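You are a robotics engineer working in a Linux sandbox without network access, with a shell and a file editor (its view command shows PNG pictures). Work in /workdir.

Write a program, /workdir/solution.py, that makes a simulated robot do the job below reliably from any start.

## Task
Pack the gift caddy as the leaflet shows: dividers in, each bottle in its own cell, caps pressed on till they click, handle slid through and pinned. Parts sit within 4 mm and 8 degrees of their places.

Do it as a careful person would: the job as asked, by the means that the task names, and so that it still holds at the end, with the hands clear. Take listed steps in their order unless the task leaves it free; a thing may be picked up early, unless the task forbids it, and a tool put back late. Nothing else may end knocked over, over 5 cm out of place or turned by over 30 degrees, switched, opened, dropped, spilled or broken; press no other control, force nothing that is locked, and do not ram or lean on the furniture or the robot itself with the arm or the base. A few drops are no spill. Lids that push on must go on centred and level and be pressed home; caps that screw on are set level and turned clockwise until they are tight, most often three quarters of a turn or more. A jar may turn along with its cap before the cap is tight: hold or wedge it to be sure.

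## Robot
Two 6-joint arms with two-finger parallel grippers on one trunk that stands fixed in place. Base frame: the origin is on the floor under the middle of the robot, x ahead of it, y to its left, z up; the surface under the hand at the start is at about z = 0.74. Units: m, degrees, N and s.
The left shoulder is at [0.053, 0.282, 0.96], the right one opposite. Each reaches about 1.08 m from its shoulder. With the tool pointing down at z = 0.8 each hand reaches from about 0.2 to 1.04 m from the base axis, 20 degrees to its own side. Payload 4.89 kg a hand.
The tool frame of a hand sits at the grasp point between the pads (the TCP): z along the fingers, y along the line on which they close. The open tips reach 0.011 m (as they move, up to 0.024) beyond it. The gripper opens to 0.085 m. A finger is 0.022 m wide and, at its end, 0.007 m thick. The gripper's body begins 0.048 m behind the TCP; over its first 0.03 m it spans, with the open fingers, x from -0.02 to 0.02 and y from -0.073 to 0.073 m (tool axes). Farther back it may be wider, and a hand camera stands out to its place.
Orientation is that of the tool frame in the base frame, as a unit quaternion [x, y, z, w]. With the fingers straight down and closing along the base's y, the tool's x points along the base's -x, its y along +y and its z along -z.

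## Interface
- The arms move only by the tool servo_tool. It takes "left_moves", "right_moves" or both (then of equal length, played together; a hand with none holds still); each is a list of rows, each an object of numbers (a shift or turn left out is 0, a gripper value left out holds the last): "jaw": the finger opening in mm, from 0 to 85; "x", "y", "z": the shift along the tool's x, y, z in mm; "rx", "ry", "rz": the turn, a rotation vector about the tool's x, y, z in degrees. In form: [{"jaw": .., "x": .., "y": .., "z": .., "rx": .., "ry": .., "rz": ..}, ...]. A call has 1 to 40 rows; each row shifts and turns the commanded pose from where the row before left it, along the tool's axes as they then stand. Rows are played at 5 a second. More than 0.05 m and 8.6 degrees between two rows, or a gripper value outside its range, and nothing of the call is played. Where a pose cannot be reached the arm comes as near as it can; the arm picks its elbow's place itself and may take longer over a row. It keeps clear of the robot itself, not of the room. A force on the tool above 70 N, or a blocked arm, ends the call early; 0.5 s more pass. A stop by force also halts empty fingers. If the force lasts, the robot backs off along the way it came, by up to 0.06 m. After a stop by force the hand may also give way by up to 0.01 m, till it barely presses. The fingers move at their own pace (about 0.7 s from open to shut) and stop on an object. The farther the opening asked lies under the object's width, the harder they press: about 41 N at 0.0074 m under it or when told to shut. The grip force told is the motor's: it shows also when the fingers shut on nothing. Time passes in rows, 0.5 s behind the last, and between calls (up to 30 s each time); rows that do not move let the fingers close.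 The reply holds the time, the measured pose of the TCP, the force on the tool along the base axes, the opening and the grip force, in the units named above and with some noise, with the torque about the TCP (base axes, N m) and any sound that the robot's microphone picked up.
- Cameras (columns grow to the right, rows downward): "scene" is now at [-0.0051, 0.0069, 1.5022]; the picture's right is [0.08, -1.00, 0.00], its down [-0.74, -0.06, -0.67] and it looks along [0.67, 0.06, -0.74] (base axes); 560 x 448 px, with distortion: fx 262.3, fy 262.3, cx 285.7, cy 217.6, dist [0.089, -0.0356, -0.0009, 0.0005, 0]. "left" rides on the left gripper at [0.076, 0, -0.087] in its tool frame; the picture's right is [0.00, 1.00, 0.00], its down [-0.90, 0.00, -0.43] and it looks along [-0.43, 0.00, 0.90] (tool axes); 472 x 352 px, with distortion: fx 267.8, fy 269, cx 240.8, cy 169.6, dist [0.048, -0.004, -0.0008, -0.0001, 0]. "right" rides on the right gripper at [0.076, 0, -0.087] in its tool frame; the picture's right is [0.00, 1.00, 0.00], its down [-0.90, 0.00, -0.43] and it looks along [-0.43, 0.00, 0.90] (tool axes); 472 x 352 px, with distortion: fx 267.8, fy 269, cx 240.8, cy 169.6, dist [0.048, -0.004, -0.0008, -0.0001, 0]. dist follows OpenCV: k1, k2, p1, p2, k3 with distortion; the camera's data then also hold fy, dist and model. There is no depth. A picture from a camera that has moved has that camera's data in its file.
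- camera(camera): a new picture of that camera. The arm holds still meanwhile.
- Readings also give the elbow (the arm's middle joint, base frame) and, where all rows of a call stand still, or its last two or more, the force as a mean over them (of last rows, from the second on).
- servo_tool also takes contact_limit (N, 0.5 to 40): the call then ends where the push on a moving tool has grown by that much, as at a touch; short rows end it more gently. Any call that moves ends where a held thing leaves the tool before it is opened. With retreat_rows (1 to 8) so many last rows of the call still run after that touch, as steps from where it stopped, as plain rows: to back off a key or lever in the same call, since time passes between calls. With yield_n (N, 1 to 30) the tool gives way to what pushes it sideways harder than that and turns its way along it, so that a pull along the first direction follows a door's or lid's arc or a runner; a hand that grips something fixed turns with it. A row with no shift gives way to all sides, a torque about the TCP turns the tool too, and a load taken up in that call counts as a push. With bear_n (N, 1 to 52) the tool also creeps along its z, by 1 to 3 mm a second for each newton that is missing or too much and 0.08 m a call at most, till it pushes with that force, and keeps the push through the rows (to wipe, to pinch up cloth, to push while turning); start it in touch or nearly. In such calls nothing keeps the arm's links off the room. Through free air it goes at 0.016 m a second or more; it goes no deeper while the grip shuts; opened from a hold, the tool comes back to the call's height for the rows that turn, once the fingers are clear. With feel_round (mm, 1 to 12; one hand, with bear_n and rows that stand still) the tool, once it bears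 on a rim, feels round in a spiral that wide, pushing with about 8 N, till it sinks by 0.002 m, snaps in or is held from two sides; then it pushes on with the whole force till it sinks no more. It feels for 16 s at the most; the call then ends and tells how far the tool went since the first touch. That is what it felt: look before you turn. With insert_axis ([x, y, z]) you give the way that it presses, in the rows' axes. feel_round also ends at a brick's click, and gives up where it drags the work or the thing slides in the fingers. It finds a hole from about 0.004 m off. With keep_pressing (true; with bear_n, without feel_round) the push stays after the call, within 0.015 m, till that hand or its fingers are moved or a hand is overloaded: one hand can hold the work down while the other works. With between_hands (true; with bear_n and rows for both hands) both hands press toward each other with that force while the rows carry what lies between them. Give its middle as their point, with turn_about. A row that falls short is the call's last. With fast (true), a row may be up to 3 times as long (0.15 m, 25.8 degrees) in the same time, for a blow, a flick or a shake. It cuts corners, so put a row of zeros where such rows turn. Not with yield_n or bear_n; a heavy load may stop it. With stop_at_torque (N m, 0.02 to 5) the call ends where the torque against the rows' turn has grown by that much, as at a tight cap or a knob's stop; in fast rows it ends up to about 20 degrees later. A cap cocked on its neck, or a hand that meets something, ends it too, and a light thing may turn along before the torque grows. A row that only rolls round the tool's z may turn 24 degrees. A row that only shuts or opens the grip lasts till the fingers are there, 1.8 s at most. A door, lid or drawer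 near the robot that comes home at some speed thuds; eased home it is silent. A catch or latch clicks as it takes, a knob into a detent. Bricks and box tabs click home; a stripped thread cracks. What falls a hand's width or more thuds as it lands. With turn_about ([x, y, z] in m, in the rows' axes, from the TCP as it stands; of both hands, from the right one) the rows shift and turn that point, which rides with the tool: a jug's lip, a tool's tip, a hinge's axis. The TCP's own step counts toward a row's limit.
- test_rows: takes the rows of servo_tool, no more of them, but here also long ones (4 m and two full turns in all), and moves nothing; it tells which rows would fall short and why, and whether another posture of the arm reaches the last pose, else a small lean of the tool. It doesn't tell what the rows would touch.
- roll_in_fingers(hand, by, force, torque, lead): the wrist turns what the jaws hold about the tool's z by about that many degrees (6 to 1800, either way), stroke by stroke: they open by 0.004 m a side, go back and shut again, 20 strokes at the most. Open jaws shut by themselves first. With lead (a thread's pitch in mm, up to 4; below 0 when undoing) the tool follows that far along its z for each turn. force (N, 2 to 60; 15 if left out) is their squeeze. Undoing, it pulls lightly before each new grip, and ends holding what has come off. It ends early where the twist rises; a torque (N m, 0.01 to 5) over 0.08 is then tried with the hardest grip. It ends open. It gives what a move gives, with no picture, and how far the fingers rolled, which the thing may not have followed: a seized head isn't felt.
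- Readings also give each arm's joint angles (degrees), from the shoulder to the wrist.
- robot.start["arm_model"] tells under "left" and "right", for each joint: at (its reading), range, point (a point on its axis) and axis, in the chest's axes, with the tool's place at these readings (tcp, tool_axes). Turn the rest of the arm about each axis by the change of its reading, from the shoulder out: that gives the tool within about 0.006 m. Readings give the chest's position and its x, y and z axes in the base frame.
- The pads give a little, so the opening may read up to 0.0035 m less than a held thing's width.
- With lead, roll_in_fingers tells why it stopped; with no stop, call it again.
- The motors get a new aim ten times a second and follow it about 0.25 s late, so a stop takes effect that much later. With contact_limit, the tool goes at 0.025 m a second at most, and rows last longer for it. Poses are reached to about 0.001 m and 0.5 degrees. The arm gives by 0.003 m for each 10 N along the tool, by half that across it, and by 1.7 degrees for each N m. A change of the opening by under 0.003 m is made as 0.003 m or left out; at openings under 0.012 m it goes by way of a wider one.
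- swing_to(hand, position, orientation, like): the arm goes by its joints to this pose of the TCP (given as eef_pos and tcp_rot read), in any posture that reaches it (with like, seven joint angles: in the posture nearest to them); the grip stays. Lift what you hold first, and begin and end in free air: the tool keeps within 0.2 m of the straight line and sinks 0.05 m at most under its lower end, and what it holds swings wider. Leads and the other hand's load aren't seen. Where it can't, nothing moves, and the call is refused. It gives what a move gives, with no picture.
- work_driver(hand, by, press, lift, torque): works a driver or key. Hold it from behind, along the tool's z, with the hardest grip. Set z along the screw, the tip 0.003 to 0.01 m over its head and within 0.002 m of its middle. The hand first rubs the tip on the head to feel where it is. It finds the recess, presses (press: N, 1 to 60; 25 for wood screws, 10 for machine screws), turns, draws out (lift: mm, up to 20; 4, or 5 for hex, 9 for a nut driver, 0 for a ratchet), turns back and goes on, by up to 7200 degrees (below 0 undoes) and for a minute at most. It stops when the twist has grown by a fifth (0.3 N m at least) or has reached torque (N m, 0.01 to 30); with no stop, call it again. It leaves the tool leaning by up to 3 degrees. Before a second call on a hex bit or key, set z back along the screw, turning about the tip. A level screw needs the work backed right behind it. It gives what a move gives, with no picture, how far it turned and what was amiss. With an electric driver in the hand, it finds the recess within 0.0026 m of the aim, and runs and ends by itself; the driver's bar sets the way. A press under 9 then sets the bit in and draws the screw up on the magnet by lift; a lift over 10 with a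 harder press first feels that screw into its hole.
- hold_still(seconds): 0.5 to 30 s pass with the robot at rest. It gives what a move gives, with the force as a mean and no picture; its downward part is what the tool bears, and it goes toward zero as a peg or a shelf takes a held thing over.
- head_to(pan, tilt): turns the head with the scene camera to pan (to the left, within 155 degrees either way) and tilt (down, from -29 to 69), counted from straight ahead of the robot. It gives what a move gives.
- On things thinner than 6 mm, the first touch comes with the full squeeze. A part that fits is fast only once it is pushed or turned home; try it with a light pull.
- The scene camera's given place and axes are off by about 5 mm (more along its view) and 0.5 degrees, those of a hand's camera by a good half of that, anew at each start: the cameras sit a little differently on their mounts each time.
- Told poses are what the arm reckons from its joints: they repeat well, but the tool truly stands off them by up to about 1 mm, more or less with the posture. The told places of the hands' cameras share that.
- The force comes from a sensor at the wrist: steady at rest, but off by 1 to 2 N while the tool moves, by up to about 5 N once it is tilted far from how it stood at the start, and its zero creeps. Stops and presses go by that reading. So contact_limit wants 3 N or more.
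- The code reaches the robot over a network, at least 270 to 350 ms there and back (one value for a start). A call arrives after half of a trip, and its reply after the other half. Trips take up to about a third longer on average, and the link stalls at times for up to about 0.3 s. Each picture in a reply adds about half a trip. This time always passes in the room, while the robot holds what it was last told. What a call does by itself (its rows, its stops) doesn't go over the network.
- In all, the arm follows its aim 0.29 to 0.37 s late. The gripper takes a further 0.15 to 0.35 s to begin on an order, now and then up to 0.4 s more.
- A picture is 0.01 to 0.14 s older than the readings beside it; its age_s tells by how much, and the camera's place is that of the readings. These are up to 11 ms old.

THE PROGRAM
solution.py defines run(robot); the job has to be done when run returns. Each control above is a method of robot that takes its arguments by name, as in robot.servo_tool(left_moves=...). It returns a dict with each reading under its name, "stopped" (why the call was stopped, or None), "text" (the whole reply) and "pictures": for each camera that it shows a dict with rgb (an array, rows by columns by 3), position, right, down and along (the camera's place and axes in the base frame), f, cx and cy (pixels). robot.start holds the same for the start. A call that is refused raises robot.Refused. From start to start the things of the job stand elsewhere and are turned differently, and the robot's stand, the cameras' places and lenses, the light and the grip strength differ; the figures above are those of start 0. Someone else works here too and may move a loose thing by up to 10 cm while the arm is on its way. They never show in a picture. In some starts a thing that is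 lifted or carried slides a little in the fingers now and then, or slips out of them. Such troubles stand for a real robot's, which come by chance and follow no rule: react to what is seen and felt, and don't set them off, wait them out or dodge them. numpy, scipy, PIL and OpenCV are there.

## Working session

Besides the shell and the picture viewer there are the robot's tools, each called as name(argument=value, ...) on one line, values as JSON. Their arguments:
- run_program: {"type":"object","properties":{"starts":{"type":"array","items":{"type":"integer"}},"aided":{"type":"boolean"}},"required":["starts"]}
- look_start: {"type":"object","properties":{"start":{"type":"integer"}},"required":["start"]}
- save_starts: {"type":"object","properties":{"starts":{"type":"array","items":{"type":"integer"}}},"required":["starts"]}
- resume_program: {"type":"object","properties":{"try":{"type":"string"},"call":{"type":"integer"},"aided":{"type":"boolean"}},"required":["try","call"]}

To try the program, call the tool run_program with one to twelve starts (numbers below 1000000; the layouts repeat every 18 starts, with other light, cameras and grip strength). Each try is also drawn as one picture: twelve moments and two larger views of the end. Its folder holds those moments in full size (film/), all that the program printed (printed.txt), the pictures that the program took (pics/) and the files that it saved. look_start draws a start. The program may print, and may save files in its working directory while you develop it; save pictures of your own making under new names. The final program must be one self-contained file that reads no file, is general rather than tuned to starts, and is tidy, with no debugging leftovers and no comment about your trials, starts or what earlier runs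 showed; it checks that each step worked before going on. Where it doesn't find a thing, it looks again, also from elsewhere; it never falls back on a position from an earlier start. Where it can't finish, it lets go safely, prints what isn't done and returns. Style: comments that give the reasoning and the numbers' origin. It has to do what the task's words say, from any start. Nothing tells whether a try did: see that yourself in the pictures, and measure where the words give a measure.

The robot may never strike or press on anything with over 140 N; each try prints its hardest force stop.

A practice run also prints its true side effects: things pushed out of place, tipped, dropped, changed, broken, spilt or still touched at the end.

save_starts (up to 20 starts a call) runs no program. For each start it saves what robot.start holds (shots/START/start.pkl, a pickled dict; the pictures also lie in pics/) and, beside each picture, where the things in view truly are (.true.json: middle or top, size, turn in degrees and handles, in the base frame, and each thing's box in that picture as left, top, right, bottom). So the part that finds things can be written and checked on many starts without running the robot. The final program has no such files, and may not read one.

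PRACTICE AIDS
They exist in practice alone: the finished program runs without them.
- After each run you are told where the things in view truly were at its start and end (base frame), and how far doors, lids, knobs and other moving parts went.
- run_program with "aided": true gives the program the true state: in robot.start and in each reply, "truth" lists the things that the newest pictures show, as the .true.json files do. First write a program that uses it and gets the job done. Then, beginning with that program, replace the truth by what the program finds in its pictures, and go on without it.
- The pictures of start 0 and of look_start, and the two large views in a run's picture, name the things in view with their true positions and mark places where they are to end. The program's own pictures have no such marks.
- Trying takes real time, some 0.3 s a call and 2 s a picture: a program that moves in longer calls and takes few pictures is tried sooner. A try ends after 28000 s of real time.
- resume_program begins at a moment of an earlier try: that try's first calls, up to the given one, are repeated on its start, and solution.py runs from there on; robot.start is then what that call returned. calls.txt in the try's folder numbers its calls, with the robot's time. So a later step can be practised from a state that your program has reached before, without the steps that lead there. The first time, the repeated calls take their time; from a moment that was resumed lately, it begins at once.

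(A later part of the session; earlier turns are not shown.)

```bash
cd /workdir && cat src/80_job.py
```

```text
# ---------------------------------------------------------------------------
# Handling the parts
# ---------------------------------------------------------------------------

class Handler(Planner):

    # -- seeing

    def see_where_it_lies(self, part, view):
        """Correct a part's place from close by; tells by how much."""
        before = part.pose
        # A divider in the rack is seen edge-on, the rack itself plainly.
        anchor = part.holder or part
        fit = self.scene.fit_on_table(anchor, [view], 8.0)
        if fit.share < 0.6:
            anchor.pose = None
            raise Failed(f"the {anchor.name} is not where it was")
        anchor.pose = fit.pose
        if anchor is not part:
            part.pose = self.scene.fit(part, [view], (0.5, 1.5, 0, 0, 0, 1)).pose
        return max(gap(before, part.pose))

    def caddy_in(self, view, slack):
        # Height and tilt are left a little free: they take up the arm's own errors.
        fit = self.scene.fit(self.scene.caddy, [view], (slack, slack, slack / 3, 0.4, 0.4, slack / 1.5))
        return fit.pose if fit.share > 0.55 else None

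    def views_of_caddy(self, arm, watcher, slack=6.0):
        """A picture from each hand; the caddy in both ties the second to the first."""
        views = [arm.look()]
        pose = self.caddy_in(views[0], slack)
        if pose is None:
            raise Failed("the caddy is not where it was")
        self.scene.caddy.pose = pose
        if watcher:
            view = watcher.look()
            view.hands.append((hand_shape(arm.jaw), arm.pose))
            seen = self.caddy_in(view, 6.0)
            if seen is not None:
                view.pose = pose @ inverse(seen) @ view.pose
                views.append(view)
        return views

    def see_load(self, arm, views):
        """Measure how the part sits in the fingers: it can shift and swing only between the pads."""
        part, pads = arm.load, arm.pose @ shift(z=reach_of_tips(arm.jaw) - 8.0)
        give, slide = 1.0 if len(views) > 1 else 0.3, 6.0 + 3.0 * self.setbacks
        near = self.scene.fit(part, views, (give, 0.3, give, 0.15, 0.15, 0.15), pads)
        # A slide in the fingers is believed only if it fits plainly better.
        far = self.scene.fit(part, views, (slide / 2, 0.3, slide, 0.3, slide, 0.3), pads, raised(part.pose, -3.0))
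        fit = far if far.share > near.share + 0.2 / len(views) else near
        if fit.share < 0.5:
            raise Failed(f"the {part.name} has shifted in the fingers")
        part.pose = fit.pose
        note("    hold vs grip", six(arm.hold @ arm.grip.pose))  #dev

    # -- taking and leaving

    def grasp(self, arm, part, grip):
        """Look at a part from close above, then take it and lift it clear."""
        self.make_room(arm)
        for _ in range(3):
            self.travel(arm, raised(part.pose @ grip.pose, self.HOVER), jaw=grip.width + self.OPENING)
            if self.see_where_it_lies(part, arm.look()) < 4.0:
                break
        tool = part.pose @ grip.pose
        arm.move(raised(tool, 32.0))
        if arm.feel([tool], 10.0):
            raise Failed(f"the fingers met something beside the {part.name}")
        arm.set_jaw(0.0)
        note("  grasp", six(inverse(tool) @ arm.pose), "w", round(arm.width, 1), arm.force)  #dev
        # The pads give, so the opening may read up to 3.5 mm less than the width.
        if not max(grip.width - 4.0, 0.5 * grip.width) < arm.width < grip.width + 2.0:
            arm.set_jaw(grip.width + self.OPENING)
            raise Failed(f"the fingers missed the {part.name}")
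        # The pads centre the part between them; along them it stays as it stood.
        miss = (inverse(tool) @ arm.pose)[:3, 3]
        arm.load, arm.grip = part, grip
        part.holder, part.local = arm, shift(-miss[0], 0.0, -miss[2]) @ inverse(grip.pose)
        # Even the full caddy weighs less than this limit.
        if arm.feel([raised(arm.pose, 25.0)], 18.0):
            self.release(arm, None, None)
            raise Failed(f"the {part.name} is caught on something")

    def release(self, arm, holder, pose):
        part, arm.load = arm.load, None
        part.put(holder, pose)
        arm.set_jaw(arm.grip.width + part.kind.play)

    def put_down(self, arm, pose):
        self.travel(arm, raised(pose, 20.0) @ inverse(arm.hold))
        # If the picture is of no help, the touch will do.
        with contextlib.suppress(Failed):
            self.see_load(arm, [arm.look()])
        arm.feel([raised(pose, height) @ inverse(arm.hold) for height in (10.0, -3.0)], 4.0, 2.0)
        note("  down", six(inverse(pose) @ arm.load.pose), arm.force)  #dev
        self.release(arm, None, pose)
        arm.move(raised(arm.pose, self.HOVER))

    def places_near(self, part, trouble=lambda x, y: 0.0):
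        x0, y0 = part.pose[:2, 3]
        return itertools.islice(self.scene.free_places(
            part, part.kind.rest, lambda x, y, yaw: math.hypot(x - x0, y - y0) + trouble(x, y)), 1500)

    def relocate(self, part, good, places=None):
        """Carry a part to the nearest place that is `good` and that a hand can manage."""
        carrier = self.carriers(part)
        for goal in places or self.places_near(part):
            way = good(goal) and carrier(goal)
            if way:
                arm, grip, part.pose, goal = way
                note("relocate", part.name, goal[:2, 3], round(heading(goal)), arm.name)  #dev
                self.grasp(arm, part, grip)
                self.put_down(arm, goal)
                self.see_where_it_lies(part, arm.look())
                return
        raise Failed(f"the {part.name} cannot be brought to a better place")

    def set_aside(self, arm):
        """Put the load on the table, away from the caddy: someone may have moved that by 100 mm."""
        part, caddy = arm.load, self.scene.caddy
        obstacles, berth = self.scene.obstacles(part), 0.0 if part is caddy else 300.0
        x0, y0 = caddy.pose[:2, 3]
        for goal in self.places_near(part, lambda x, y: 4.0 * max(berth - math.hypot(x - x0, y - y0), 0.0)):
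            room, goal = self.best_pick(arm, part, goal, arm.grip, obstacles)
            if room > 8.0 and self.route(arm, raised(goal, 20.0) @ inverse(arm.hold)):
                note("set aside", part.name, goal[:2, 3], round(heading(goal)), arm.name)  #dev
                self.put_down(arm, goal)
                return
        raise Failed(f"there is no place for the {part.name}")

    def settle_caddy(self):
        """Unless the hands have room round the caddy as it stands, bring it to where they have."""
        scene = self.scene
        if scene.caddy.pose is None:
            raise Failed("the caddy is not to be seen")
        if self.serves(scene.caddy.pose, {}, 6.0):
            return
        station, in_the_way = self.choose_station()
        for part in list(in_the_way):
            self.relocate(part, lambda pose: apart((CADDY, station), (part.kind.shape, pose)) > 40.0
                          and self.serves(station, {**in_the_way, part: pose}))
            del in_the_way[part]
        self.relocate(scene.caddy, lambda pose: True, [station])

    # -- packing

    def post_watcher(self, arm, part, grip):
        """Bring the other hand's camera round to the side, if it is needed and has room."""
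        watcher = self.other(arm)
        if part.kind.watched:
            for pose in itertools.islice(self.lookouts(arm, part, grip), 6):
                with contextlib.suppress(Failed):
                    self.travel(watcher, pose, 85.0)
                    return watcher
            self.park(watcher)
        return None

    def align(self, arm, watcher, slack):
        """Look at the load and at what takes it; gives the tool's poses on the way in."""
        part, scene = arm.load, self.scene
        views = self.views_of_caddy(arm, watcher, slack)
        if part.base is not scene.caddy:
            fit = scene.fit(part.base, views, (2, 2, 0.5, 0, 0, 0))
            # If hardly any of it is in sight, it is where it was measured when it went in.
            if fit.expected > 25:
                if fit.share < 0.5:
                    raise Failed(f"the {part.base.name} is not in its place")
                part.base.pose = fit.pose
        self.see_load(arm, views)
        note("  off", six(inverse(part.base.pose @ part.seat) @ part.pose))  #dev
        tools = [pose @ inverse(arm.hold) for pose in part.way_in(part.seat)]
        obstacles = scene.obstacles(part)
        if min(obstacles.gap(hand_shape(arm.jaw), tool) for tool in tools) < 0.0:
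            raise Failed(f"the hand has no room to put the {part.name} in")
        return tools

    def push_home(self, arm, tools, search):
        """Slide the load from the gate through its entry; tells whether it got in."""
        part = arm.load
        inward = unit((tools[-1] - tools[-2])[:3, 3])
        tools = tools[:-1] + [shift(*(part.kind.beyond * inward)) @ tools[-1]]
        # Slowly where it enters and where it ends, so that a stop comes in time.
        steps = [3.0] + [2.0] * (len(tools) - 3) + [5.0, 2.0]
        poses = [pose for a, b, step in zip([arm.pose] + tools, tools, steps) for pose in line(a, b, step)]
        for _ in range(5):
            before = part.short_by
            stopped = arm.play(poses, contact_limit=part.kind.push)
            note("  end", six(inverse(part.base.pose @ part.seat) @ part.pose), arm.force)  #dev
            if not stopped or part.short_by < 3.0:
                break
            poses = poses[min(range(len(poses)), key=lambda k: sum(gap(poses[k], arm.pose))):]
            # A mere graze lets it go on at the next push.
            if part.short_by > before - 1.5:
                if not search:
                    break
                search, start = False, arm.pose
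                arm.play([arm.pose] * 2, bear_n=10.0, feel_round=4.0,
                         insert_axis=(inward @ arm.pose[:3, :3]).tolist())
                moved = (arm.pose - start)[:3, 3]
                poses = [shift(*(moved - inward * (moved @ inward))) @ pose for pose in poses
                         if (pose - arm.pose)[:3, 3] @ inward > 0.0] or [arm.pose]
                note("  felt", moved)  #dev
        # Far beyond its seat, it has gone past the hole.
        return -8.0 < part.short_by < part.kind.enough

    def back_out(self, arm, tools):
        """Take the load out the way it came, so gently that the caddy (3.5 N) stays down."""
        for _ in range(3):
            nearest = min(range(len(tools)), key=lambda k: sum(gap(tools[k], arm.pose)))
            if not arm.feel(tools[max(nearest - 1, 1):0:-1], 4.0):
                arm.move(tools[0])
                return
        part = arm.load
        self.release(arm, None, None)
        raise Failed(f"the {part.name} is stuck")

    def insert(self, arm, watcher):
        part, kind = arm.load, arm.load.kind
        gate = len(kind.way) - 1
        for attempt in range(4):
            tools = self.align(arm, watcher, 6.0)
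            arm.move(*tools[:2])
            try:
                if not arm.feel(tools[2:gate + 1], 8.0):
                    # At the gate a cap hides the bottle's mouth, and a second look adds nothing.
                    # For the others it shows little of the caddy, which is given little slack.
                    if kind is not CAP_KIND:
                        tools = self.align(arm, watcher, 2.0)
                    # What has to find a round hole may feel for it, once looking alone has failed.
                    if self.push_home(arm, tools[gate:], attempt > 0 and kind in (CAP_KIND, PIN_KIND)):
                        self.release(arm, part.base, part.base.pose @ part.seat)
                        arm.move(shift(*(-4.0 * part.pose[:3, :3] @ kind.inward)) @ raised(arm.pose, self.HOVER))
                        return
            finally:
                if arm.load:
                    self.back_out(arm, tools)
        raise Failed(f"the {part.name} does not go in")

    def see_seated(self, arm, part, watcher):
        """Measure a part that has been let go in its place; tells how far it stands proud."""
        views = self.views_of_caddy(arm, watcher)
        fit = self.scene.fit_in_seat(part, views)
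        # A bottle's neck alone, among the others, finds the fewest edges.
        if fit.share < (0.5 if part.kind is BOTTLE_KIND else 0.6):
            part.put(None, None)
            raise Failed(f"the {part.name} is not in its place")
        part.pose = fit.pose
        note("  seated", part.name, six(inverse(part.base.pose @ part.seat) @ part.pose))  #dev
        return part.short_by

    def press(self, arm, part, force):
        """Press a part home with the shut fingertips: in the grip the pads slide from 25 N on."""
        inward, crown = part.pose[:3, :3] @ part.kind.inward, place(part.pose, part.kind.crown)
        # The hand keeps the attitude in which it brought the part, as that has room.
        above, tips = arm.pose, place(arm.pose, np.r_[pad(0.0, -1), pad(0.0, 1)])
        tips = tips[tips[:, 2] < tips[:, 2].min() + 8.0]
        foremost = tips[tips @ inward > (tips @ inward).max() - 1.0].mean(0)

        def at(depth):
            return shift(*(crown - foremost + depth * inward)) @ above

        arm.move(at(-40.0), jaw=0.0)
        arm.move(at(-8.0))
        rest = arm.force
        arm.feel([at(max(part.short_by, 0.0) + 4.0)], min(force, 8.0), 2.0)
        # The arm gives, so that each of these steps adds only some 4 to 8 N.
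        for _ in range(14):
            pushed = (rest - arm.force) @ inward
            note("  press", round((arm.pose - at(0))[:3, 3] @ inward, 1), arm.force, arm.clicked)  #dev
            if arm.clicked or force <= 8.0 or pushed > force:
                break
            arm.feel([shift(*(2.5 * inward)) @ arm.pose], 20.0, 1.5)
        arm.move(at(-20.0), above)


# ---------------------------------------------------------------------------
# The job
# ---------------------------------------------------------------------------

class Packer(Handler):

    ATTEMPTS = 6

    def fetch(self, part):
        """Take a part so that it can be packed, moving it or the caddy first if need be."""
        plan = self.plan(part, part.pose)
        if plan is None:
            # The full caddy weighs 13 N and is hard to hold, so it is moved only at need.
            if self.roomiest_seat(part)[0] <= 2.0:
                self.settle_caddy()
            if self.plan(part, part.pose) is None:
                self.relocate(part, lambda pose: self.plan(part, pose, 6.0))
            plan = self.plan(part, part.pose)
        if plan is None:
            raise Failed(f"no hand can pack the {part.name}")
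        arm, grip, part.pose, part.seat = plan
        self.grasp(arm, part, grip)
        part.tried = True

    def reconsider(self, arm):
        """Find the way in anew for a part that was kept in the hand through a setback."""
        part = arm.load
        if self.best_seat(arm, part, arm.grip, self.scene.obstacles(part))[0] <= 2.0:
            self.settle_caddy()
        room, seat = self.best_seat(arm, part, arm.grip, self.scene.obstacles(part))
        if room <= 2.0:
            raise Failed(f"the hand has no room to put the {part.name} in")
        part.seat = seat
        self.make_room(arm)

    def bring(self, part):
        """Put a part in; gives the hand that did it and the one that watches."""
        if part.holder in self.arms:
            self.reconsider(part.holder)
        else:
            self.fetch(part)
        arm = part.holder
        self.travel(arm, part.way_in(part.seat)[0] @ inverse(arm.hold))
        watcher = self.post_watcher(arm, part, arm.grip)
        self.insert(arm, watcher)
        return arm, watcher

    def revisit(self, part):
        """Go back over a part that is in its place already, but has not been checked or pressed."""
        _, seat, arm, grip = self.roomiest_seat(part)
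        if seat is None:
            raise Failed(f"no hand can reach the {part.name}")
        part.seat = seat
        self.make_room(arm)
        self.travel(arm, raised(part.way_in(seat)[-1] @ grip.pose, self.HOVER), grip.width + part.kind.play)
        return arm, self.post_watcher(arm, part, grip)

    def pack(self, part):
        for thing in (part.base, part):
            if thing.pose is None:
                raise Failed(f"the {thing.name} is not to be seen")
        arm, watcher = self.revisit(part) if part.holder is part.base else self.bring(part)
        proud = self.see_seated(arm, part, watcher)
        if part.kind is CAP_KIND:
            # Push fits take up to 45 N.
            self.press(arm, part, 52.0)
            if not any(arm.clicked for arm in self.arms):
                raise Failed("a cap does not click")
        else:
            if proud > 1.5 and part.kind.crown:
                self.press(arm, part, part.kind.push)
                proud = self.see_seated(arm, part, watcher)
            # The job allows 4 mm; a little is kept back for the measurement.
            if proud > 3.5:
                raise Failed(f"the {part.name} is not right home")
        part.done = True

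    def clear_hands(self, keep=()):
        """Put down what is held, but for the parts to `keep`, and take both hands out of the way."""
        for arm in self.arms:
            if not self.route(arm, self.parking(arm)):
                arm.feel([raised(arm.pose, self.HOVER)], 8.0)
        for arm in self.arms:
            if arm.load and arm.load not in keep:
                self.make_room(arm)
                self.set_aside(arm)
        self.make_room(self.arms[0])
        self.park(self.arms[0])

    def persist(self, step):
        """Do a step; after each setback, look at everything anew and try again."""
        for arm in self.arms:
            arm.clicked = False
        for self.setbacks in range(self.ATTEMPTS):
            try:
                if self.setbacks:
                    # A divider would not stand on the table.
                    self.clear_hands(keep=self.scene.dividers)
                    self.survey()
                return step()
            except (Failed, self.robot.Refused) as trouble:
                print(f"Setback: {trouble}.")
                note("TROUBLE", trouble)  #dev
                dev_look(self)  #dev
        raise Failed(f"a step failed {self.ATTEMPTS} times")

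    def steps(self):
        packing = [functools.partial(self.pack, part) for part in self.scene.parts if part.base]
        # If the caddy has been moved meanwhile, it is best carried back before the bottles are in.
        return [self.survey, self.settle_caddy, *packing[:3], self.settle_caddy, *packing[3:], self.clear_hands]


def run(robot):
    packer = Packer(robot)
    try:
        for step in packer.steps():
            checkpoint(packer)  #dev
            packer.persist(step)
    except Failed as trouble:
        print(f"Giving up, as {trouble}.")
        with contextlib.suppress(Failed, robot.Refused):
            packer.clear_hands()
    undone = [part.name for part in packer.scene.parts if part.base and not part.done]
    print("Not packed: " + ", ".join(undone) + "." if undone else "The caddy is packed.")
```

```bash
cd /workdir && cat src/10_geometry.py src/20_arm.py src/25_shapes.py
```

```text
import contextlib
import dataclasses
import functools
import itertools
import math

import cv2
import numpy as np
from scipy import ndimage
from scipy.linalg import block_diag
from scipy.optimize import linear_sum_assignment
from scipy.spatial import ConvexHull
from scipy.spatial.distance import cdist
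from scipy.spatial.transform import Rotation

# ---------------------------------------------------------------------------
# Frames.  Lengths are in mm and angles in degrees throughout; a pose is a
# 4 x 4 matrix.
# ---------------------------------------------------------------------------

TABLE = 740.0  # height of the table top, from the robot's data sheet


def shift(x=0.0, y=0.0, z=0.0):
    pose = np.eye(4)
    pose[:3, 3] = x, y, z
    return pose


def turn(x=0.0, y=0.0, z=0.0):
    """The pose that turns by this rotation vector."""
    pose = np.eye(4)
    pose[:3, :3] = cv2.Rodrigues(np.radians([x, y, z], dtype=float))[0]
    return pose


def nudge(six):
    """The pose of a shift (first three numbers) and a turn (last three)."""
    return shift(*six[:3]) @ turn(*six[3:])


def inverse(pose):
    return np.linalg.inv(pose)


def place(pose, points):
    return np.asarray(points, float) @ pose[:3, :3].T + pose[:3, 3]


def rotvec(pose):
    return Rotation.from_matrix(pose[:3, :3]).as_rotvec(degrees=True)


def gap(a, b):
    """How far two poses lie apart: (distance, angle)."""
    step = inverse(a) @ b
    return np.linalg.norm(step[:3, 3]), np.linalg.norm(rotvec(step))


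def heading(pose):
    return math.degrees(math.atan2(pose[1, 0], pose[0, 0]))


def wrap(angle):
    return (angle + 180.0) % 360.0 - 180.0


def unit(vectors):
    return vectors / np.maximum(np.linalg.norm(vectors, axis=-1, keepdims=True), 1e-9)


def on_table(x, y, yaw=0.0, height=0.0):
    return shift(x, y, TABLE + height) @ turn(z=yaw)


def raised(pose, height):
    return shift(z=height) @ pose


def pointing_down(yaw=0.0, lean=0.0):
    """Tool attitude: fingers down, the camera on the side opposite to `yaw`.

    A positive lean swings the hand about its closing line so that the camera
    rises and comes over the fingertips.
    """
    return turn(z=yaw) @ turn(y=180.0 + lean)


def mean_pose(poses):
    pose = shift(*np.mean(poses, axis=0)[:3, 3])
    pose[:3, :3] = Rotation.from_matrix(np.array(poses)[:, :3, :3]).mean().as_matrix()
    return pose


class Failed(Exception):
    """A step that did not work; the text says which and why."""


# ---------------------------------------------------------------------------
# The arms
# ---------------------------------------------------------------------------

class Kinematics:
    """Reach of one arm, from the joint axes that the robot tells at the start."""

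    def __init__(self, start, name):
        model = start["arm_model"][name]
        chest = shift(*np.multiply(start["chest position"], 1000.0))
        chest[:3, :3] = np.transpose(start["chest axes"])
        # One of the seven listed joints is a placeholder without an axis.
        self.used = [i for i, axis in enumerate(model["axis"]) if any(axis)]
        self.zero = np.array(model["at"])[self.used]
        self.axes = unit(np.array(model["axis"])[self.used]) @ chest[:3, :3].T
        self.points = place(chest, np.array(model["point"])[self.used] * 1000.0)
        tool = shift(*np.multiply(model["tcp"], 1000.0))
        tool[:3, :3] = Rotation.from_matrix(np.transpose(model["tool_axes"])).as_matrix()
        self.tool = chest @ tool
        self.low, self.high = np.array(model["range"])[self.used].T
        # Stay clear of the stretched elbow and of the straight wrist, where a
        # small move of the tool needs a large one of the joints.
        self.low[2] = 8.0
        self.low[4], self.high[4] = 15.0, 165.0

    def forward(self, joints):
        pose, axes, points = np.eye(4), [], []
        for axis, point, angle in zip(self.axes, self.points, joints - self.zero):
            axes.append(pose[:3, :3] @ axis)
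            points.append(place(pose, point))
            step = turn(*(axis * angle))
            step[:3, 3] = point - step[:3, :3] @ point
            pose = pose @ step
        return pose @ self.tool, np.array(axes), np.array(points)

    def solve(self, goal, joints):
        """Joint angles near `joints` that put the tool at `goal`, or None."""
        joints = np.array(joints, float)
        for _ in range(30):
            pose, axes, points = self.forward(joints)
            # A turn counts as the way that it moves a point 200 mm off.
            spin = cv2.Rodrigues(goal[:3, :3] @ pose[:3, :3].T)[0].ravel()
            error = np.r_[goal[:3, 3] - pose[:3, 3], 200.0 * spin]
            if np.linalg.norm(error) < 0.5:
                return joints
            jacobian = np.r_[np.cross(axes, pose[:3, 3] - points).T, 200.0 * axes.T]
            step = np.linalg.solve(jacobian.T @ jacobian + 25.0 * np.eye(6), jacobian.T @ error)
            joints += np.degrees(step) * min(1.0, 0.5 / np.abs(step).max())
            joints[2] = max(joints[2], 2.0)
        return None

    def posture(self, goal):
        """Joint angles for the tool at `goal`, elbow up as at the start, or None."""
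        roll = swing_and_roll(self.tool, goal)[1]
        joints = self.solve(goal @ turn(z=-roll), self.zero)
        if joints is not None:
            joints[5] = wrap(joints[5] + roll * np.sign(self.axes[5] @ self.tool[:3, 2]))
        return joints

    def margin(self, joints):
        """Degrees to the nearest joint limit (below 0: out of reach)."""
        return -90.0 if joints is None else min((joints - self.low).min(), (self.high - joints).min())

    def spine(self, joints):
        """Points along the middle of the arm, the wrist's eight last, and then of the hand."""
        tool, axes, points = self.forward(joints)
        # The upper arm runs beside the forearm's plane.
        elbow = points[2] + axes[1] * ((points[1] - points[2]) @ axes[1])
        # The wrist's last two axes meet 238 mm behind the TCP.
        corner, flange, tip = place(tool, [(0, 0, -238), (0, 0, -180), (0, 0, 0)])
        links = [np.linspace(a, b, count) for a, b, count in (
            (points[1], elbow, 8), (points[2], points[3], 8), (points[3], points[4], 4), (points[4], corner, 4))]
        return np.concatenate(links), np.linspace(flange, tip, 5)


def swing_and_roll(a, b):
    """Split the turn from a to b: a swing of the z axis, and a roll about it."""
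    cross = np.cross(a[:3, 2], b[:3, 2])
    swing = unit(cross) * math.degrees(math.atan2(np.linalg.norm(cross), a[:3, 2] @ b[:3, 2]))
    return swing, heading(inverse(turn(*swing) @ a) @ b)


def line(a, b, step, long_way=False):
    """Poses from a straight to b, `step` apart (a degree counts 4 mm), slower at both ends."""
    swing, roll = swing_and_roll(a, b)
    if long_way:
        roll -= math.copysign(360.0, roll)
    way = b[:3, 3] - a[:3, 3]
    length = max(np.linalg.norm(way), 4.0 * math.hypot(np.linalg.norm(swing), roll))
    count = max(math.ceil(length / step), 1)
    shares = np.minimum((np.arange(count + 1) + 0.5) / count, 1.0)
    return [shift(*(a[:3, 3] + share * way)) @ turn(*(swing * share)) @ shift(*-a[:3, 3]) @ a
            @ turn(z=roll * share) for share in shares]


def rows_through(start, poses):
    """Rows of servo_tool that lead from `start` through these poses."""
    rows = []
    for pose in poses:
        step = inverse(start) @ pose
        values = np.r_[step[:3, 3], rotvec(step)]
        rows.append(dict(zip(("x", "y", "z", "rx", "ry", "rz"), map(float, values))))
        start = pose
    return rows


# ---------------------------------------------------------------------------
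# Shapes.  The sizes were measured on close-up pictures of the parts.
# ---------------------------------------------------------------------------

class Shape:
    """A body made of convex solids, each given by its corners."""

    def __init__(self, *solids, spacing=2.0, opacity=1.0):
        self.solids = [np.array(corners, float) for corners in solids]
        self.hulls = [ConvexHull(corners) for corners in self.solids]
        self.planes = [np.unique(hull.equations.round(6), axis=0) for hull in self.hulls]
        self.corners = np.concatenate(self.solids + [np.zeros((0, 3))])
        self.spacing, self.opacity = spacing, opacity

    def distance(self, points, skip=None):
        """How far points lie outside the body (a little too short near its corners)."""
        return np.min([(points @ planes[:, :3].T + planes[:, 3]).max(1)
                       for k, planes in enumerate(self.planes) if k != skip]
                      + [np.full(len(points), np.inf)], axis=0)

    def hides(self, eye, points, margin):
        """Which points lie behind the body, grown by `margin`, as seen from `eye`."""
        hidden = np.zeros(len(points), bool)
        for planes in self.planes:
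            height = planes[:, :3] @ eye + planes[:, 3] - margin
            slope = (points - eye) @ planes[:, :3].T
            crossing = -height / np.where(slope == 0.0, 1e-9, slope)
            enters = np.where(slope < 0.0, crossing, 0.0).max(1)
            leaves = np.where(slope >= 0.0, crossing, 1.0).min(1)
            hidden |= np.maximum(enters, 0.0) < np.minimum(leaves, 1.0)
        return hidden

    def bounds(self):
        """The corners of the box round it, the lowest first and the highest last."""
        return np.array(box(*zip(self.corners.min(0), self.corners.max(0))))

    def edges(self):
        """Points along the edges: place, direction and the two faces' normals."""
        found = []
        for k, hull in enumerate(self.hulls):
            rows = []
            for face, (corners, neighbours) in enumerate(zip(hull.simplices, hull.neighbors)):
                for corner, other in enumerate(neighbours):
                    first, second = hull.equations[[face, other], :3]
                    if other > face and first @ second < 1.0 - 1e-6:
                        a, b = hull.points[np.delete(corners, corner)]
                        count = math.ceil(np.linalg.norm(b - a) / self.spacing)
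                        rows += [(a + (b - a) * (i + 0.5) / count, unit(b - a), first, second)
                                 for i in range(count)]
            rows = np.array(rows)
            # Where two solids join there is no edge to be seen.
            found.append(rows[self.distance(rows[:, 0], skip=k) > 0.2])
        return np.concatenate(found)

    def skin(self):
        """Points some 6 mm apart on the body, for measuring clearance."""
        points = np.r_[self.corners, self.edges[:, 0]]
        low, high = points.min(0), points.max(0)
        grid = np.stack(np.meshgrid(*[np.linspace(a, b, int((b - a) / 8.0) + 2)
                                      for a, b in zip(low, high)]), -1).reshape(-1, 3)
        points = np.r_[points, grid[np.abs(self.distance(grid) + 2.0) < 2.1]]
        return points[np.unique(np.round(points / 6.0), axis=0, return_index=True)[1]]


def apart(first, second):
    """The gap between two bodies, each a (shape, pose)."""
    return first[0].distance(place(inverse(first[1]) @ second[1], second[0].skin)).min()


def box(xs, ys, zs):
    return list(itertools.product(xs, ys, zs))


def slab(outline, axis, span):
    """A flat outline, drawn out along `axis` (0, 1 or 2) over `span`."""
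    return [np.insert(np.array(corner, float), axis, end) for corner in outline for end in span]


def lathe(*profile, sides=48):
    """A round solid about z through these (radius, z) pairs."""
    angles = np.linspace(0.0, 2.0 * np.pi, sides, endpoint=False)
    return [(r * np.cos(a), r * np.sin(a), z) for r, z in profile for a in angles]


def mirrored(outline):
    return [(side * u, v) for u, v in outline for side in (-1, 1)]


# The caddy stands on its origin, with the gables along x and the label on -y.
FLOOR, RIM, GABLE_IN, GABLE_OUT, GABLE_TOP, HOLE = 8.0, 58.0, 68.0, 78.0, 170.0, 152.0
CADDY = Shape(
    box((-68, 68), (-44.5, 44.5), (0, FLOOR)),
    *[box((-68, 68), (side * 44.5, side * 50.5), (0, RIM)) for side in (-1, 1)],
    *[slab(outline, 0, (end * GABLE_IN, end * GABLE_OUT)) for end in (-1, 1) for outline in (
        mirrored([(50.5, 0), (50.5, 66), (20, 143.4)]),
        itertools.product((8.6, 20), (143.4, 160.6)),
        itertools.product((-8.6, -20), (143.4, 160.6)),
        mirrored([(20, 160.6), (20, 162), (17.5, 167), (12, GABLE_TOP)]))],
    spacing=3.0)

# Dividers stand on their origin and run along x.
DIVIDER_HEIGHT = 50.0
LONG_DIVIDER = Shape(
    box((-67, 67), (-2, 2), (0, 25)),
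    *[box(xs, (-2, 2), (25, DIVIDER_HEIGHT)) for xs in ((-67, -25.5), (-20.5, 20.5), (25.5, 67))],
    spacing=1.5)
SHORT_DIVIDER = Shape(
    box((-44, 44), (-2, 2), (25, DIVIDER_HEIGHT)),
    *[box(xs, (-2, 2), (0, 25)) for xs in ((-44, -2.5), (2.5, 44))],
    spacing=1.5)

# The rack lies along x; its dividers stand 35 mm apart, the long one on +y.
RACK = Shape(box((-100, 100), (-58, 58), (0, 20)), spacing=4.0)

BOTTLE_HEIGHT = 124.0
# The foot is clear glass and hardly shows; the rims of the label and the foil do.
BOTTLE = Shape(lathe((17, 0), (19.6, 11), (19.6, 76), (9, 100)), lathe((20, 11), (20, 72.5)),
               lathe((8.8, 100), (8.8, 119)), lathe((9.1, 119), (9.1, 121.8), (7.8, BOTTLE_HEIGHT)),
               opacity=0.6)
CAP_HEIGHT = 20.0
CAP = Shape(lathe((12.5, 0), (12.5, CAP_HEIGHT)), spacing=1.5)

# The handle's origin is its middle; its tip points along +x.
HANDLE = Shape(box((-100, -77), (-16, 16), (-8, 8)),
               box((-77, 92.5), (-8, 8), (-8, 8)) + box((100,), (-5, 5), (-5, 5)))
PIN_HOLE = 84.5

# The pin's origin is its middle; its tip points along +x.
PIN = Shape(*[place(turn(y=90.0), lathe(*profile, sides=32)) for profile in (
    ((9, -26), (9, -11)), ((5, -11), (5, 4)), ((3, 4), (3, 22), (1.2, 26)))], spacing=1.0)


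def reach_of_tips(jaw):
    """How far the fingertips reach past the TCP: 11 mm open, on 57 mm long links."""
    return 11.0 + math.sqrt(57.0 ** 2 - (jaw / 2 - 5.0) ** 2) - math.sqrt(57.0 ** 2 - 37.5 ** 2)


def pad(jaw, side):
    tip = reach_of_tips(jaw)
    corner = [(7.5 + 3.5 * math.cos(a), tip - 3.5 + 3.5 * math.sin(a)) for a in np.linspace(0, np.pi / 2, 4)]
    return slab(mirrored(corner + [(11, tip - 37.5)]), 1, (side * jaw / 2, side * (jaw / 2 + 7.0)))


@functools.lru_cache(maxsize=None)
def finger_shape(jaw):
    """The moving parts of a hand at this opening, in its tool frame."""
    half, tip = jaw / 2.0, reach_of_tips(jaw)
    knuckle = 63.0 + min(jaw, 60.0) / 6.0
    solids = []
    for side in (-1, 1):
        link = [(half, tip - 38), (half + 15, tip - 38), (half + 33, tip - 46),
                (knuckle, -62), (knuckle, -80), (8, -85)]
        solids += [pad(jaw, side),
                   box((-8, 8), (side * (half + 7), side * (half + 13.5)), (tip - 38, tip - 6)),
                   [(x, side * y, z) for y, z in link for x in np.array([-1, 1]) * (14 if z > -40 else 19.5)]]
    return Shape(*solids, spacing=6.0)


@functools.lru_cache(maxsize=None)
def hand_shape(jaw):
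    """A whole hand: fingers, palm, wrist, camera, its bracket and the box opposite."""
    return Shape(*finger_shape(jaw).solids,
                 slab(mirrored([(12, -48), (42, -82), (38, -105)]), 0, (-19.5, 19.5)),
                 lathe((38, -100), (38, -195), sides=12),
                 lathe((58, -195), (58, -300), sides=12),
                 slab([(62, -94), (82, -84), (100, -102), (78, -120)], 1, (-16, 16)),
                 slab([(36, -112), (36, -130), (72, -104), (72, -116)], 1, (-8, 8)),
                 box((-57, -28), (-18, 18), (-125, -83)), spacing=6.0)
```

```bash
cd /workdir && cat src/30_camera.py src/40_survey.py src/50_hands.py
```

```text
# ---------------------------------------------------------------------------
# Pictures
# ---------------------------------------------------------------------------

TABLE_COLOUR = np.array([120.0, 142.0, 160.0])  # the table's blue under neutral light
GAMMA = 2.2


def ramp(values, zero, one):
    return np.clip((values - zero) / (one - zero), 0.0, 1.0)


def sample(image, pixels):
    """Values of an image at these pixels, which may have any leading shape."""
    flat = pixels.reshape(-1, 2).astype(np.float32)
    padded = np.resize(flat, (-(-len(flat) // 1024), 1024, 2))
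    values = cv2.remap(image, padded, None, cv2.INTER_LINEAR, borderMode=cv2.BORDER_REPLICATE)
    return values.reshape(-1, *image.shape[2:])[:len(flat)].reshape(pixels.shape[:-1] + image.shape[2:])


def told_pose(picture):
    pose = shift(*np.multiply(picture["position"], 1000.0))
    axes = np.transpose([picture["right"], picture["down"], picture["along"]])
    pose[:3, :3] = Rotation.from_matrix(axes).as_matrix()
    return pose


class View:
    """One picture, taken from `pose`.  `hands` lists the (shape, pose) of the hands."""

    def __init__(self, picture, pose, gains=(1.0, 1.0, 1.0), hands=()):
        self.rgb = picture["rgb"]
        self.colour = (self.rgb * np.array(gains)).astype(np.float32)
        self.light = (self.colour / 255.0) ** GAMMA
        self.pose = pose
        self.hands = list(hands)
        self.matrix = np.array([[picture["f"], 0.0, picture["cx"]],
                                [0.0, picture.get("fy", picture["f"]), picture["cy"]],
                                [0.0, 0.0, 1.0]])
        self.dist = np.array(picture.get("dist", np.zeros(5)), float)

    @property
    def eye(self):
        return self.pose[:3, 3]

    def project(self, points):
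        """Pixels of base-frame points; those behind the camera go far outside."""
        local = (np.asarray(points, float) - self.eye) @ self.pose[:3, :3]
        depth = np.maximum(local[..., 2], 1.0)
        x, y = local[..., 0] / depth, local[..., 1] / depth
        k1, k2, p1, p2, k3 = self.dist
        r2 = np.minimum(x * x + y * y, 2.0)
        gain = 1.0 + r2 * (k1 + r2 * (k2 + r2 * k3))
        u = x * gain + 2 * p1 * x * y + p2 * (r2 + 2 * x * x)
        v = y * gain + 2 * p2 * x * y + p1 * (r2 + 2 * y * y)
        pixels = np.stack([u, v], -1) * self.matrix[[0, 1], [0, 1]] + self.matrix[:2, 2]
        return np.where(local[..., 2:] > 1.0, np.clip(pixels, -2e3, 2e3), -2e3)

    def covers(self, pixels, border=3.0):
        size = np.array(self.rgb.shape[1::-1]) - 1.0
        return ((pixels > border) & (pixels < size - border)).all(-1)

    def sees(self, points, others=()):
        """Which points are in the picture and not behind a hand or one of `others`."""
        seen = self.covers(self.project(points))
        for shape, pose in self.hands + list(others):
            back = inverse(pose)
            seen[seen] = ~shape.hides(place(back, self.eye), place(back, points[seen]), 1.0)
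        return seen

    def table(self):
        """For each pixel, from 0 to 1, how much it looks like the table, lit or shaded."""
        logs = np.log((cv2.GaussianBlur(self.colour, (0, 0), 0.7) + 2.0) / TABLE_COLOUR)
        red, green, blue = np.moveaxis(logs, -1, 0)
        # The bare table stays within -0.1 and +0.15 of its mean blueness; white
        # paper lies at -0.29 and the vinegar's blue label beyond +0.8.
        return (ramp(blue - red, -0.21, -0.13) * ramp(blue - red, 0.55, 0.35)
                * ramp(np.abs(green - (red + blue) / 2), 0.14, 0.08)
                * ramp(green, -1.15, -0.85)).astype(np.float32)

    def clear(self):
        """1 for each pixel that no hand covers, else 0."""
        mask = np.ones(self.rgb.shape[:2], np.float32)
        for shape, pose in self.hands:
            for corners in shape.solids:
                pixels = self.project(place(pose, corners))
                pixels = pixels[np.abs(pixels).max(1) < 2e3]
                if len(pixels) > 2 and self.covers(pixels, -60.0).any():
                    cv2.fillConvexPoly(mask, cv2.convexHull(np.rint(pixels).astype(np.int32)), 0.0)
        return cv2.erode(mask, np.ones((5, 5)))


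def white_balance(views):
    """Gains for red, green and blue that give the table its known colour."""
    spots = np.array(box(range(550, 900, 10), range(-300, 500, 10), (TABLE,)))
    colours = []
    for view in views:
        pixels = view.project(spots)
        colours.append(sample(view.rgb, pixels[view.covers(pixels)]))
    colours = np.concatenate(colours).astype(float)
    colours = colours[colours.sum(1) > 200.0]
    # The table is the bluest thing that covers much of this patch.
    blueness = colours[:, 2] / (colours[:, 0] + 1.0)
    return TABLE_COLOUR / np.median(colours[blueness > 0.85 * np.percentile(blueness, 75)], axis=0)


class Outline:
    """The edges of a shape that a view should show, and the picture across them."""

    STEP = 0.25  # pixels between the samples across an edge

    def __init__(self, shape, pose, view, others, reach, moves):
        points, along, first, second = np.moveaxis(shape.edges, 1, 0)
        eye = place(inverse(pose), view.eye)
        sight = unit(eye - points)
        facing = np.array([(first * sight).sum(1), (second * sight).sum(1)])
        rim = (facing.min(0) <= 0.0) & (facing.max(0) > 0.0)
        crease = (facing.min(0) > 0.1) & ((first * second).sum(1) < 0.6)
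        keep = np.flatnonzero(rim | crease)
        keep = keep[~shape.hides(eye, points[keep] + 0.5 * sight[keep], -0.05)]
        keep = keep[view.sees(place(pose, points[keep]), others)]
        self.view, self.points, self.rim = view, points[keep], rim[keep]
        self.pixels = view.project(place(pose, self.points))
        tangent = unit(view.project(place(pose, self.points + 0.1 * along[keep])) - self.pixels)
        outward = view.project(place(pose, self.points + 0.1 * (first + second)[keep])) - self.pixels
        self.normal = tangent[:, ::-1] * (1.0, -1.0)
        self.normal *= np.where((self.normal * outward).sum(1) < 0.0, -1.0, 1.0)[:, None]
        # Pixels that each edge point goes outward with each of the small `moves`.
        self.slopes = np.transpose([self.moved(pose @ move) for move in moves])
        if len(keep):
            self._read(tangent, reach, shape.opacity)

    def moved(self, pose):
        return ((self.view.project(place(pose, self.points)) - self.pixels) * self.normal).sum(1)

    def _read(self, tangent, reach, opacity):
        self.offsets = np.arange(-reach, reach + self.STEP / 2, self.STEP)
        across = self.pixels[:, None] + self.offsets[:, None] * self.normal[:, None]
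        # The lens blurs light, not pixel values: in light an edge is steepest
        # at its true place, however soft the picture is.
        light = np.mean([sample(self.view.light, across + side * tangent[:, None])
                         for side in (-0.8, 0.0, 0.8)], axis=0)
        change = ndimage.gaussian_filter1d(light, 0.7 / self.STEP, axis=1, order=1, mode="nearest")
        self.contrast = np.linalg.norm(change, axis=2) / self.STEP
        levels = 255.0 * self.contrast / (GAMMA * (light.mean(2) + 0.003) ** (1.0 - 1.0 / GAMMA))
        # No part has the table's colour, so it can only lie outside a rim, or behind glass.
        inside = opacity * sample(self.view.table, across - 2.0 * self.normal[:, None])
        outside = opacity * sample(self.view.table, across + 2.0 * self.normal[:, None])
        fits = (1.0 - inside) * np.where(self.rim[:, None], 0.7 + 0.3 * outside, 0.7 * (1.0 - outside))
        middle = self.contrast[:, 1:-1]
        peak = np.pad((middle > self.contrast[:, :-2]) & (middle >= self.contrast[:, 2:]), ((0, 0), (1, 1)))
        # Grain and wood figure change by up to 3 levels a pixel, edges by 8 and more.
        self.strength = peak * fits * ramp(levels, 2.0, 12.0)

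    def nearest(self, expected, within):
        """Where the picture's best edge near `expected` lies, and how sure it is."""
        score = self.strength * np.exp(-0.5 * ((self.offsets - expected[:, None]) / within) ** 2)
        rows, best = np.arange(len(score)), np.clip(score.argmax(1), 1, len(self.offsets) - 2)
        a, b, c = (self.contrast[rows, best + k] for k in (-1, 0, 1))
        vertex = np.clip(0.5 * (a - c) / np.minimum(a - 2.0 * b + c, -1e-6), -0.5, 0.5)
        return self.offsets[best] + vertex * self.STEP, self.strength[rows, best]


class Fit:
    """A shape laid onto its edges in one or more views.

    `slack` tells how far it may be shifted along and turned about each of its own
    axes, or those of `frame` (0: not at all).  `share` is the part of the expected
    edges that were found, `count` their number, `spread` the doubt that remains.
    """

    def __init__(self, shape, pose, views, slack, others=(), frame=None):
        frame = np.eye(4) if frame is None else inverse(pose) @ frame
        back = inverse(frame)
        self.pose, self.share, self.count = pose, 0.0, 0
        self.slack = np.array(slack, float)
        self.spread = self.slack.copy()
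        moves = [frame @ nudge(step) @ back for step in 0.001 * np.diag(self.slack)]
        for searching in (True, False, False):
            outlines = [Outline(shape, self.pose, view, others, 40.0 if searching else 5.0, moves)
                        for view in views]
            self.outlines = [outline for outline in outlines if len(outline.points)]
            self.expected = sum(len(outline.points) for outline in self.outlines)
            if self.expected < 12:
                self.share, self.count = 0.0, 0
                return
            for outline in self.outlines:
                outline.slopes *= 1000.0
            slopes = np.concatenate([outline.slopes for outline in self.outlines])
            gone = back @ inverse(pose) @ self.pose @ frame
            step = self._search(slopes) if searching else self._refine(slopes, gone)
            self.pose = self.pose @ frame @ nudge(step * self.slack) @ back

    def _search(self, slopes):
        """Try poses all over the slack, then ever closer round the best one."""
        strength = np.concatenate([outline.strength for outline in self.outlines])
        some = np.linspace(0, len(slopes) - 1, min(len(slopes), 400)).astype(int)
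        slopes, strength = slopes[some], strength[some]
        free = np.count_nonzero(self.slack)
        trials = np.random.default_rng(0).uniform(-1.0, 1.0, (2500, 6)) * (self.slack > 0)
        best, span, middle = np.zeros(6), 1.0, strength.shape[1] // 2
        for _ in range(4):
            pitch = span * np.sqrt((slopes ** 2).sum(1).mean()) / len(trials) ** (1.0 / free)
            width = max(0.7, pitch) / Outline.STEP
            soft = ndimage.gaussian_filter1d(strength, width, axis=1, mode="constant") * width * 2.5
            steps = np.clip(np.r_[[best], best + span * trials], -1.0, 1.0)
            columns = np.clip(np.rint(steps @ slopes.T / Outline.STEP).astype(int) + middle, 0, 2 * middle)
            best = steps[np.minimum(soft, 1.0)[np.arange(len(some)), columns].sum(1).argmax()]
            span *= 0.45
        return best

    def _refine(self, slopes, gone):
        """Least squares on the nearest edges; stray ones lose their weight."""
        # Glare makes a thing look up to 0.4 pixels thicker or thinner all round.
        # Each view gets an unknown for that, or it would be read as distance.
        slopes = np.c_[slopes, block_diag(*[0.4 * outline.rim[:, None] for outline in self.outlines])]
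        step, prior = np.zeros((2, slopes.shape[1]))
        prior[:6] = np.r_[gone[:3, 3], rotvec(gone)] / np.maximum(self.slack, 1e-9) * (self.slack > 0)
        ends = np.cumsum([len(outline.points) for outline in self.outlines])
        for within in (1.5, 1.0, 0.7, 0.7):
            found, sure = np.concatenate([outline.nearest(expected, within) for outline, expected
                                          in zip(self.outlines, np.split(slopes @ step, ends))], axis=1)
            miss = found - slopes @ step
            weight = sure * np.maximum(1.0 - (miss / (2.0 * within)) ** 2, 0.0) ** 2
            # What the picture leaves open stays near the first guess.
            normal = slopes.T @ (weight[:, None] * slopes) + np.eye(len(step))
            step = np.linalg.solve(normal, slopes.T @ (weight * found) - prior)
        self.hits = (np.abs(found - slopes @ step) < 1.0) & (sure > 0.1)
        self.share, self.count = self.hits.mean(), int(self.hits.sum())
        self.spread = np.sqrt(np.diag(np.linalg.inv(normal)))[:6] * self.slack
        return step[:6]


def find_mount(pictures, told):
    """Where a hand camera truly sits in its tool frame, from pictures with the jaws open.

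    The told place is some millimetres off.  The fingers are the one thing that
    stands still in these pictures, so their mean shows them on a smooth ground.
    """
    edges = []
    for side in (-1, 1):
        for a, b in (((-10.75, 42.55, -23), (-10.75, 42.55, 5)),    # the rubber's far edge
                     ((-7, 42.55, 11), (6.5, 42.55, 11)),           # its tip
                     ((11, 44.3, -25), (11, 44.3, 5)),              # between rubber and grey plate
                     ((11, 49.3, -25), (11, 49.3, -4)),             # the plate's back
                     ((11, 44.8, -26.2), (11, 48.6, -26.2))):       # and its root
            a, b = np.multiply((a, b), (1, side, 1))
            edges += [(point, unit(b - a), (0.6, 0, -0.8), (-0.6, 0, 0.8))
                      for point in np.linspace(a, b, int(np.linalg.norm(b - a)) + 2)]
    marks = Shape()
    marks.edges = np.array(edges)
    view = View(dict(pictures[0], rgb=np.mean([picture["rgb"] for picture in pictures], axis=0)), told)
    view.table = np.zeros(view.rgb.shape[:2], np.float32)
    fit = Fit(marks, np.eye(4), [view], (11, 11, 14, 1.5, 1.5, 1.5))
    if fit.share < 0.8:
        raise Failed("a hand camera does not see its own fingers")
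    return inverse(fit.pose) @ told


# ---------------------------------------------------------------------------
# Finding the things on the table
# ---------------------------------------------------------------------------

def nearest_views(views, pose, count):
    return sorted(views, key=lambda view: np.linalg.norm(view.eye - pose[:3, 3]))[:count]


class Survey:
    """What stands on the table, carved out of several views.

    A spot is empty if the bare table is seen through it from somewhere.  What no
    view carves away is solid, or was not seen.
    """

    CELL = 3.0
    CORNER = np.array([330.0, -540.0])  # the mapped patch covers what the hands can reach
    SIZE = (280, 430)
    LEVELS = (3.0, 9.0, 45.0, 110.0, 160.0)

    def __init__(self, views):
        self.views = views
        self.spots = self.CORNER + self.CELL * np.moveaxis(np.indices(self.SIZE), 0, -1)
        self.solid = {}
        # Glints and the rims of the blue label have the table's colour too, but in
        # thin streaks.  They are wiped out, or they would bore through the bottles.
        bares = [cv2.erode(cv2.morphologyEx(view.table * view.clear, cv2.MORPH_OPEN, np.ones((5, 5))),
                           np.ones((2, 2))) for view in views]
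        for level in self.LEVELS:
            points = np.dstack([self.spots, np.full(self.SIZE, TABLE + level)])
            empty = np.zeros(self.SIZE, np.float32)
            for view, bare in zip(views, bares):
                pixels = view.project(points)
                empty += sample(bare, pixels + 0.5) * view.covers(pixels)
            self.solid[level] = ramp(empty, min(1.6, 0.4 * len(views)), 0.3).astype(np.float32)

    def best_views(self, pose, others):
        """The five nearest views in which nothing hides this place."""
        return nearest_views([view for view in self.views if view.sees(pose[None, :3, 3], others)[0]], pose, 5)

    @classmethod
    def cells(cls, points):
        return np.rint((points[..., :2] - cls.CORNER) / cls.CELL).astype(np.int32)

    @classmethod
    def footprint(cls, shape, pose, margin=0.0):
        """The cells under a shape, and within `margin` of them."""
        outline = cv2.convexHull(cls.cells(place(pose, shape.corners))[:, ::-1].copy())
        mask = cv2.fillConvexPoly(np.zeros(cls.SIZE, np.uint8), outline, 1)
        return cv2.dilate(mask, np.ones((3, 3)), iterations=round(margin / cls.CELL)) > 0

    def known(self, taken, margin):
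        """The cells under the things that are known, and within `margin` of them."""
        return np.any([np.zeros(self.SIZE, bool)] + [self.footprint(*body, margin) for body in taken], axis=0)

    def top(self, taken):
        """The cells that are table top: seen bare, or under or just behind a known thing."""
        bare = (self.solid[self.LEVELS[0]] < 0.5) | self.known(taken, 9.0)
        return ndimage.binary_fill_holes(ndimage.binary_opening(bare, iterations=3))

    def candidates(self, shape, rest, yaws, taken):
        """(score, place) for a shape lying as `rest`, the likeliest first: solid inside, empty round it."""
        corners = place(rest, shape.corners)
        half = int(np.hypot(*corners[:, :2].T).max() / self.CELL) + 6
        patch = self.CELL * (np.moveaxis(np.indices((2 * half + 1,) * 2), 0, -1) - half)
        # A known thing, with the shade at its foot, counts neither for nor against.
        unknown, masks = ~self.known(taken, 9.0), []
        for level in self.LEVELS:
            points = np.dstack([patch, np.full(patch.shape[:2], level)]).reshape(-1, 3)
            distance = shape.distance(place(inverse(rest), points)).reshape(patch.shape[:2])
            inside = ndimage.binary_fill_holes(distance < 0.0)
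            if inside.any():
                ring = ~inside & (distance > 3.0) & (distance < 12.0)
                masks.append((self.solid[level] * unknown, np.float32(inside / inside.sum() - ring / ring.sum())))
        best, best_yaw = np.full(self.SIZE, -1.0), np.zeros(self.SIZE)
        for yaw in yaws:
            spin = cv2.getRotationMatrix2D((half, half), yaw, 1.0)
            score = np.mean([cv2.filter2D(solid, -1, cv2.warpAffine(kernel, spin, kernel.shape))
                             for solid, kernel in masks], axis=0)
            best_yaw[score > best] = yaw
            best = np.maximum(best, score)
        peaks = np.argwhere((best == ndimage.maximum_filter(best, 7)) & (best > 0.15) & ~self.known(taken, 3.0))
        return [(best[cell], on_table(*self.spots[cell], best_yaw[cell]))
                for cell in sorted(map(tuple, peaks), key=lambda cell: -best[cell])]

    def backdrop(self, taken):
        """Points on the large things at the back of the table: leaflet, carton, board."""
        solid = (self.solid[self.LEVELS[0]] > 0.5) & (self.spots[..., 0] > 750.0) & ~self.known(taken, 12.0)
        # What stays unseen behind a bottle is narrower than 70 mm.
        disc = cv2.getStructuringElement(cv2.MORPH_ELLIPSE, (23, 23))
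        points, below = [np.zeros((0, 3))], 0.0
        for level, top in zip(self.LEVELS[1:], self.LEVELS[2:] + (310.0,)):
            solid &= self.solid[level] > 0.5
            solid = cv2.morphologyEx(solid.astype(np.uint8), cv2.MORPH_OPEN, disc) > 0
            rim = self.spots[solid & ~ndimage.binary_erosion(solid, border_value=1)][::3]
            points += [np.c_[rim, np.full(len(rim), TABLE + z)] for z in np.arange(below, top, 12.0)]
            below = top
        return np.concatenate(points)


# ---------------------------------------------------------------------------
# The hands
# ---------------------------------------------------------------------------

class Arm:
    """One arm with its hand and camera."""

    STRIDE = 60.0  # mm a row through free air

    def __init__(self, robot, name):
        self.robot, self.name = robot, name
        self.side = 1.0 if name == "left" else -1.0
        self.kinematics = Kinematics(robot.start, name)
        self.load = None  # the part in the fingers
        self.grip = None  # how it was taken
        self.clicked = False
        self.told_mount = self.mount = self.gains = None
        self.read(robot.start)

    def read(self, reply):
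        self.pose = shift(*np.multiply(reply[self.name + "_eef_pos"], 1000.0))
        self.pose[:3, :3] = Rotation.from_quat(reply[self.name + "_tcp_rot"]).as_matrix()
        self.joints = np.array(reply[self.name + "_joint angles"])[self.kinematics.used]
        self.width = reply[self.name + "_grip_width"] * 1000.0
        self.force = np.array(reply[self.name + "_wrist_force"])
        self.clicked |= any(sound in str(reply.get("heard")) for sound in ("snap", "click"))

    @property
    def hold(self):
        """The load's pose in the tool frame."""
        return self.load.local

    def check_load(self):
        if self.load and self.width < 0.5 * self.grip.width:
            part, self.load = self.load, None
            part.put(None, None)
            raise Failed(f"the {part.name} slipped out of the fingers")

    def play(self, poses, jaw=None, **options):
        """Run through these poses; tells why the call was stopped, or None.

        The rows count from the measured pose, so errors do not add up.
        """
        rows = rows_through(self.pose, poses)
        if jaw is not None:
            rows[0]["jaw"] = float(np.clip(jaw, 0.0, 85.0))
        for first in range(0, len(rows), 40):
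            reply = self.robot.servo_tool(**{self.name + "_moves": rows[first:first + 40]}, **options)
            self.read(reply)
            note("   stop", self.name, reply["stopped"][:75], self.force) if reply["stopped"] else 0  #dev
            self.check_load()
            if reply["stopped"]:
                return reply["stopped"]
            if "out of reach" in reply["text"] and gap(self.pose, poses[:first + 40][-1])[0] > 5.0:
                raise Failed(f"the {self.name} arm fell short")
        return None

    def move(self, *goals, jaw=None):
        """Go straight from goal to goal, where nothing should be in the way."""
        legs = [line(a, b, 40.0) for a, b in zip((self.pose,) + goals, goals)]
        self.follow(legs, jaw)

    def follow(self, legs, jaw=None):
        # A row at rest after each leg keeps the arm from cutting the corner.
        stopped = self.play([pose for leg in legs for pose in leg + leg[-1:]], jaw, fast=True)
        if stopped:
            raise Failed(f"the {self.name} hand was stopped: {stopped}")

    def feel(self, goals, limit, step=5.0):
        """Go slowly through these goals; tells whether the push grew by `limit` on the way."""
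        legs = [line(a, b, step) for a, b in zip([self.pose] + goals, goals)]
        return bool(self.play([pose for leg in legs for pose in leg], contact_limit=limit))

    def set_jaw(self, jaw):
        self.play([self.pose], jaw)

    def snap(self):
        return self.robot.camera(camera=self.name)["pictures"][self.name]

    def calibrate(self, shots):
        """Learn the camera's mount and colours from (tool pose, picture) pairs, jaws open."""
        pictures = [picture for _, picture in shots]
        self.told_mount = mean_pose([inverse(pose) @ told_pose(picture) for pose, picture in shots])
        self.mount = find_mount(pictures, self.told_mount)
        self.gains = white_balance([View(picture, told_pose(picture)) for picture in pictures])

    def view(self, picture):
        # The picture tells the tool's attitude with more digits than the readings.
        tool = told_pose(picture) @ inverse(self.told_mount)
        return tool, View(picture, tool @ self.mount, self.gains, [(finger_shape(self.jaw), tool)])

    def look(self):
        self.pose, view = self.view(self.snap())
        return view

    @property
    def jaw(self):
        return min(max(round(self.width), 0), 85)
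```

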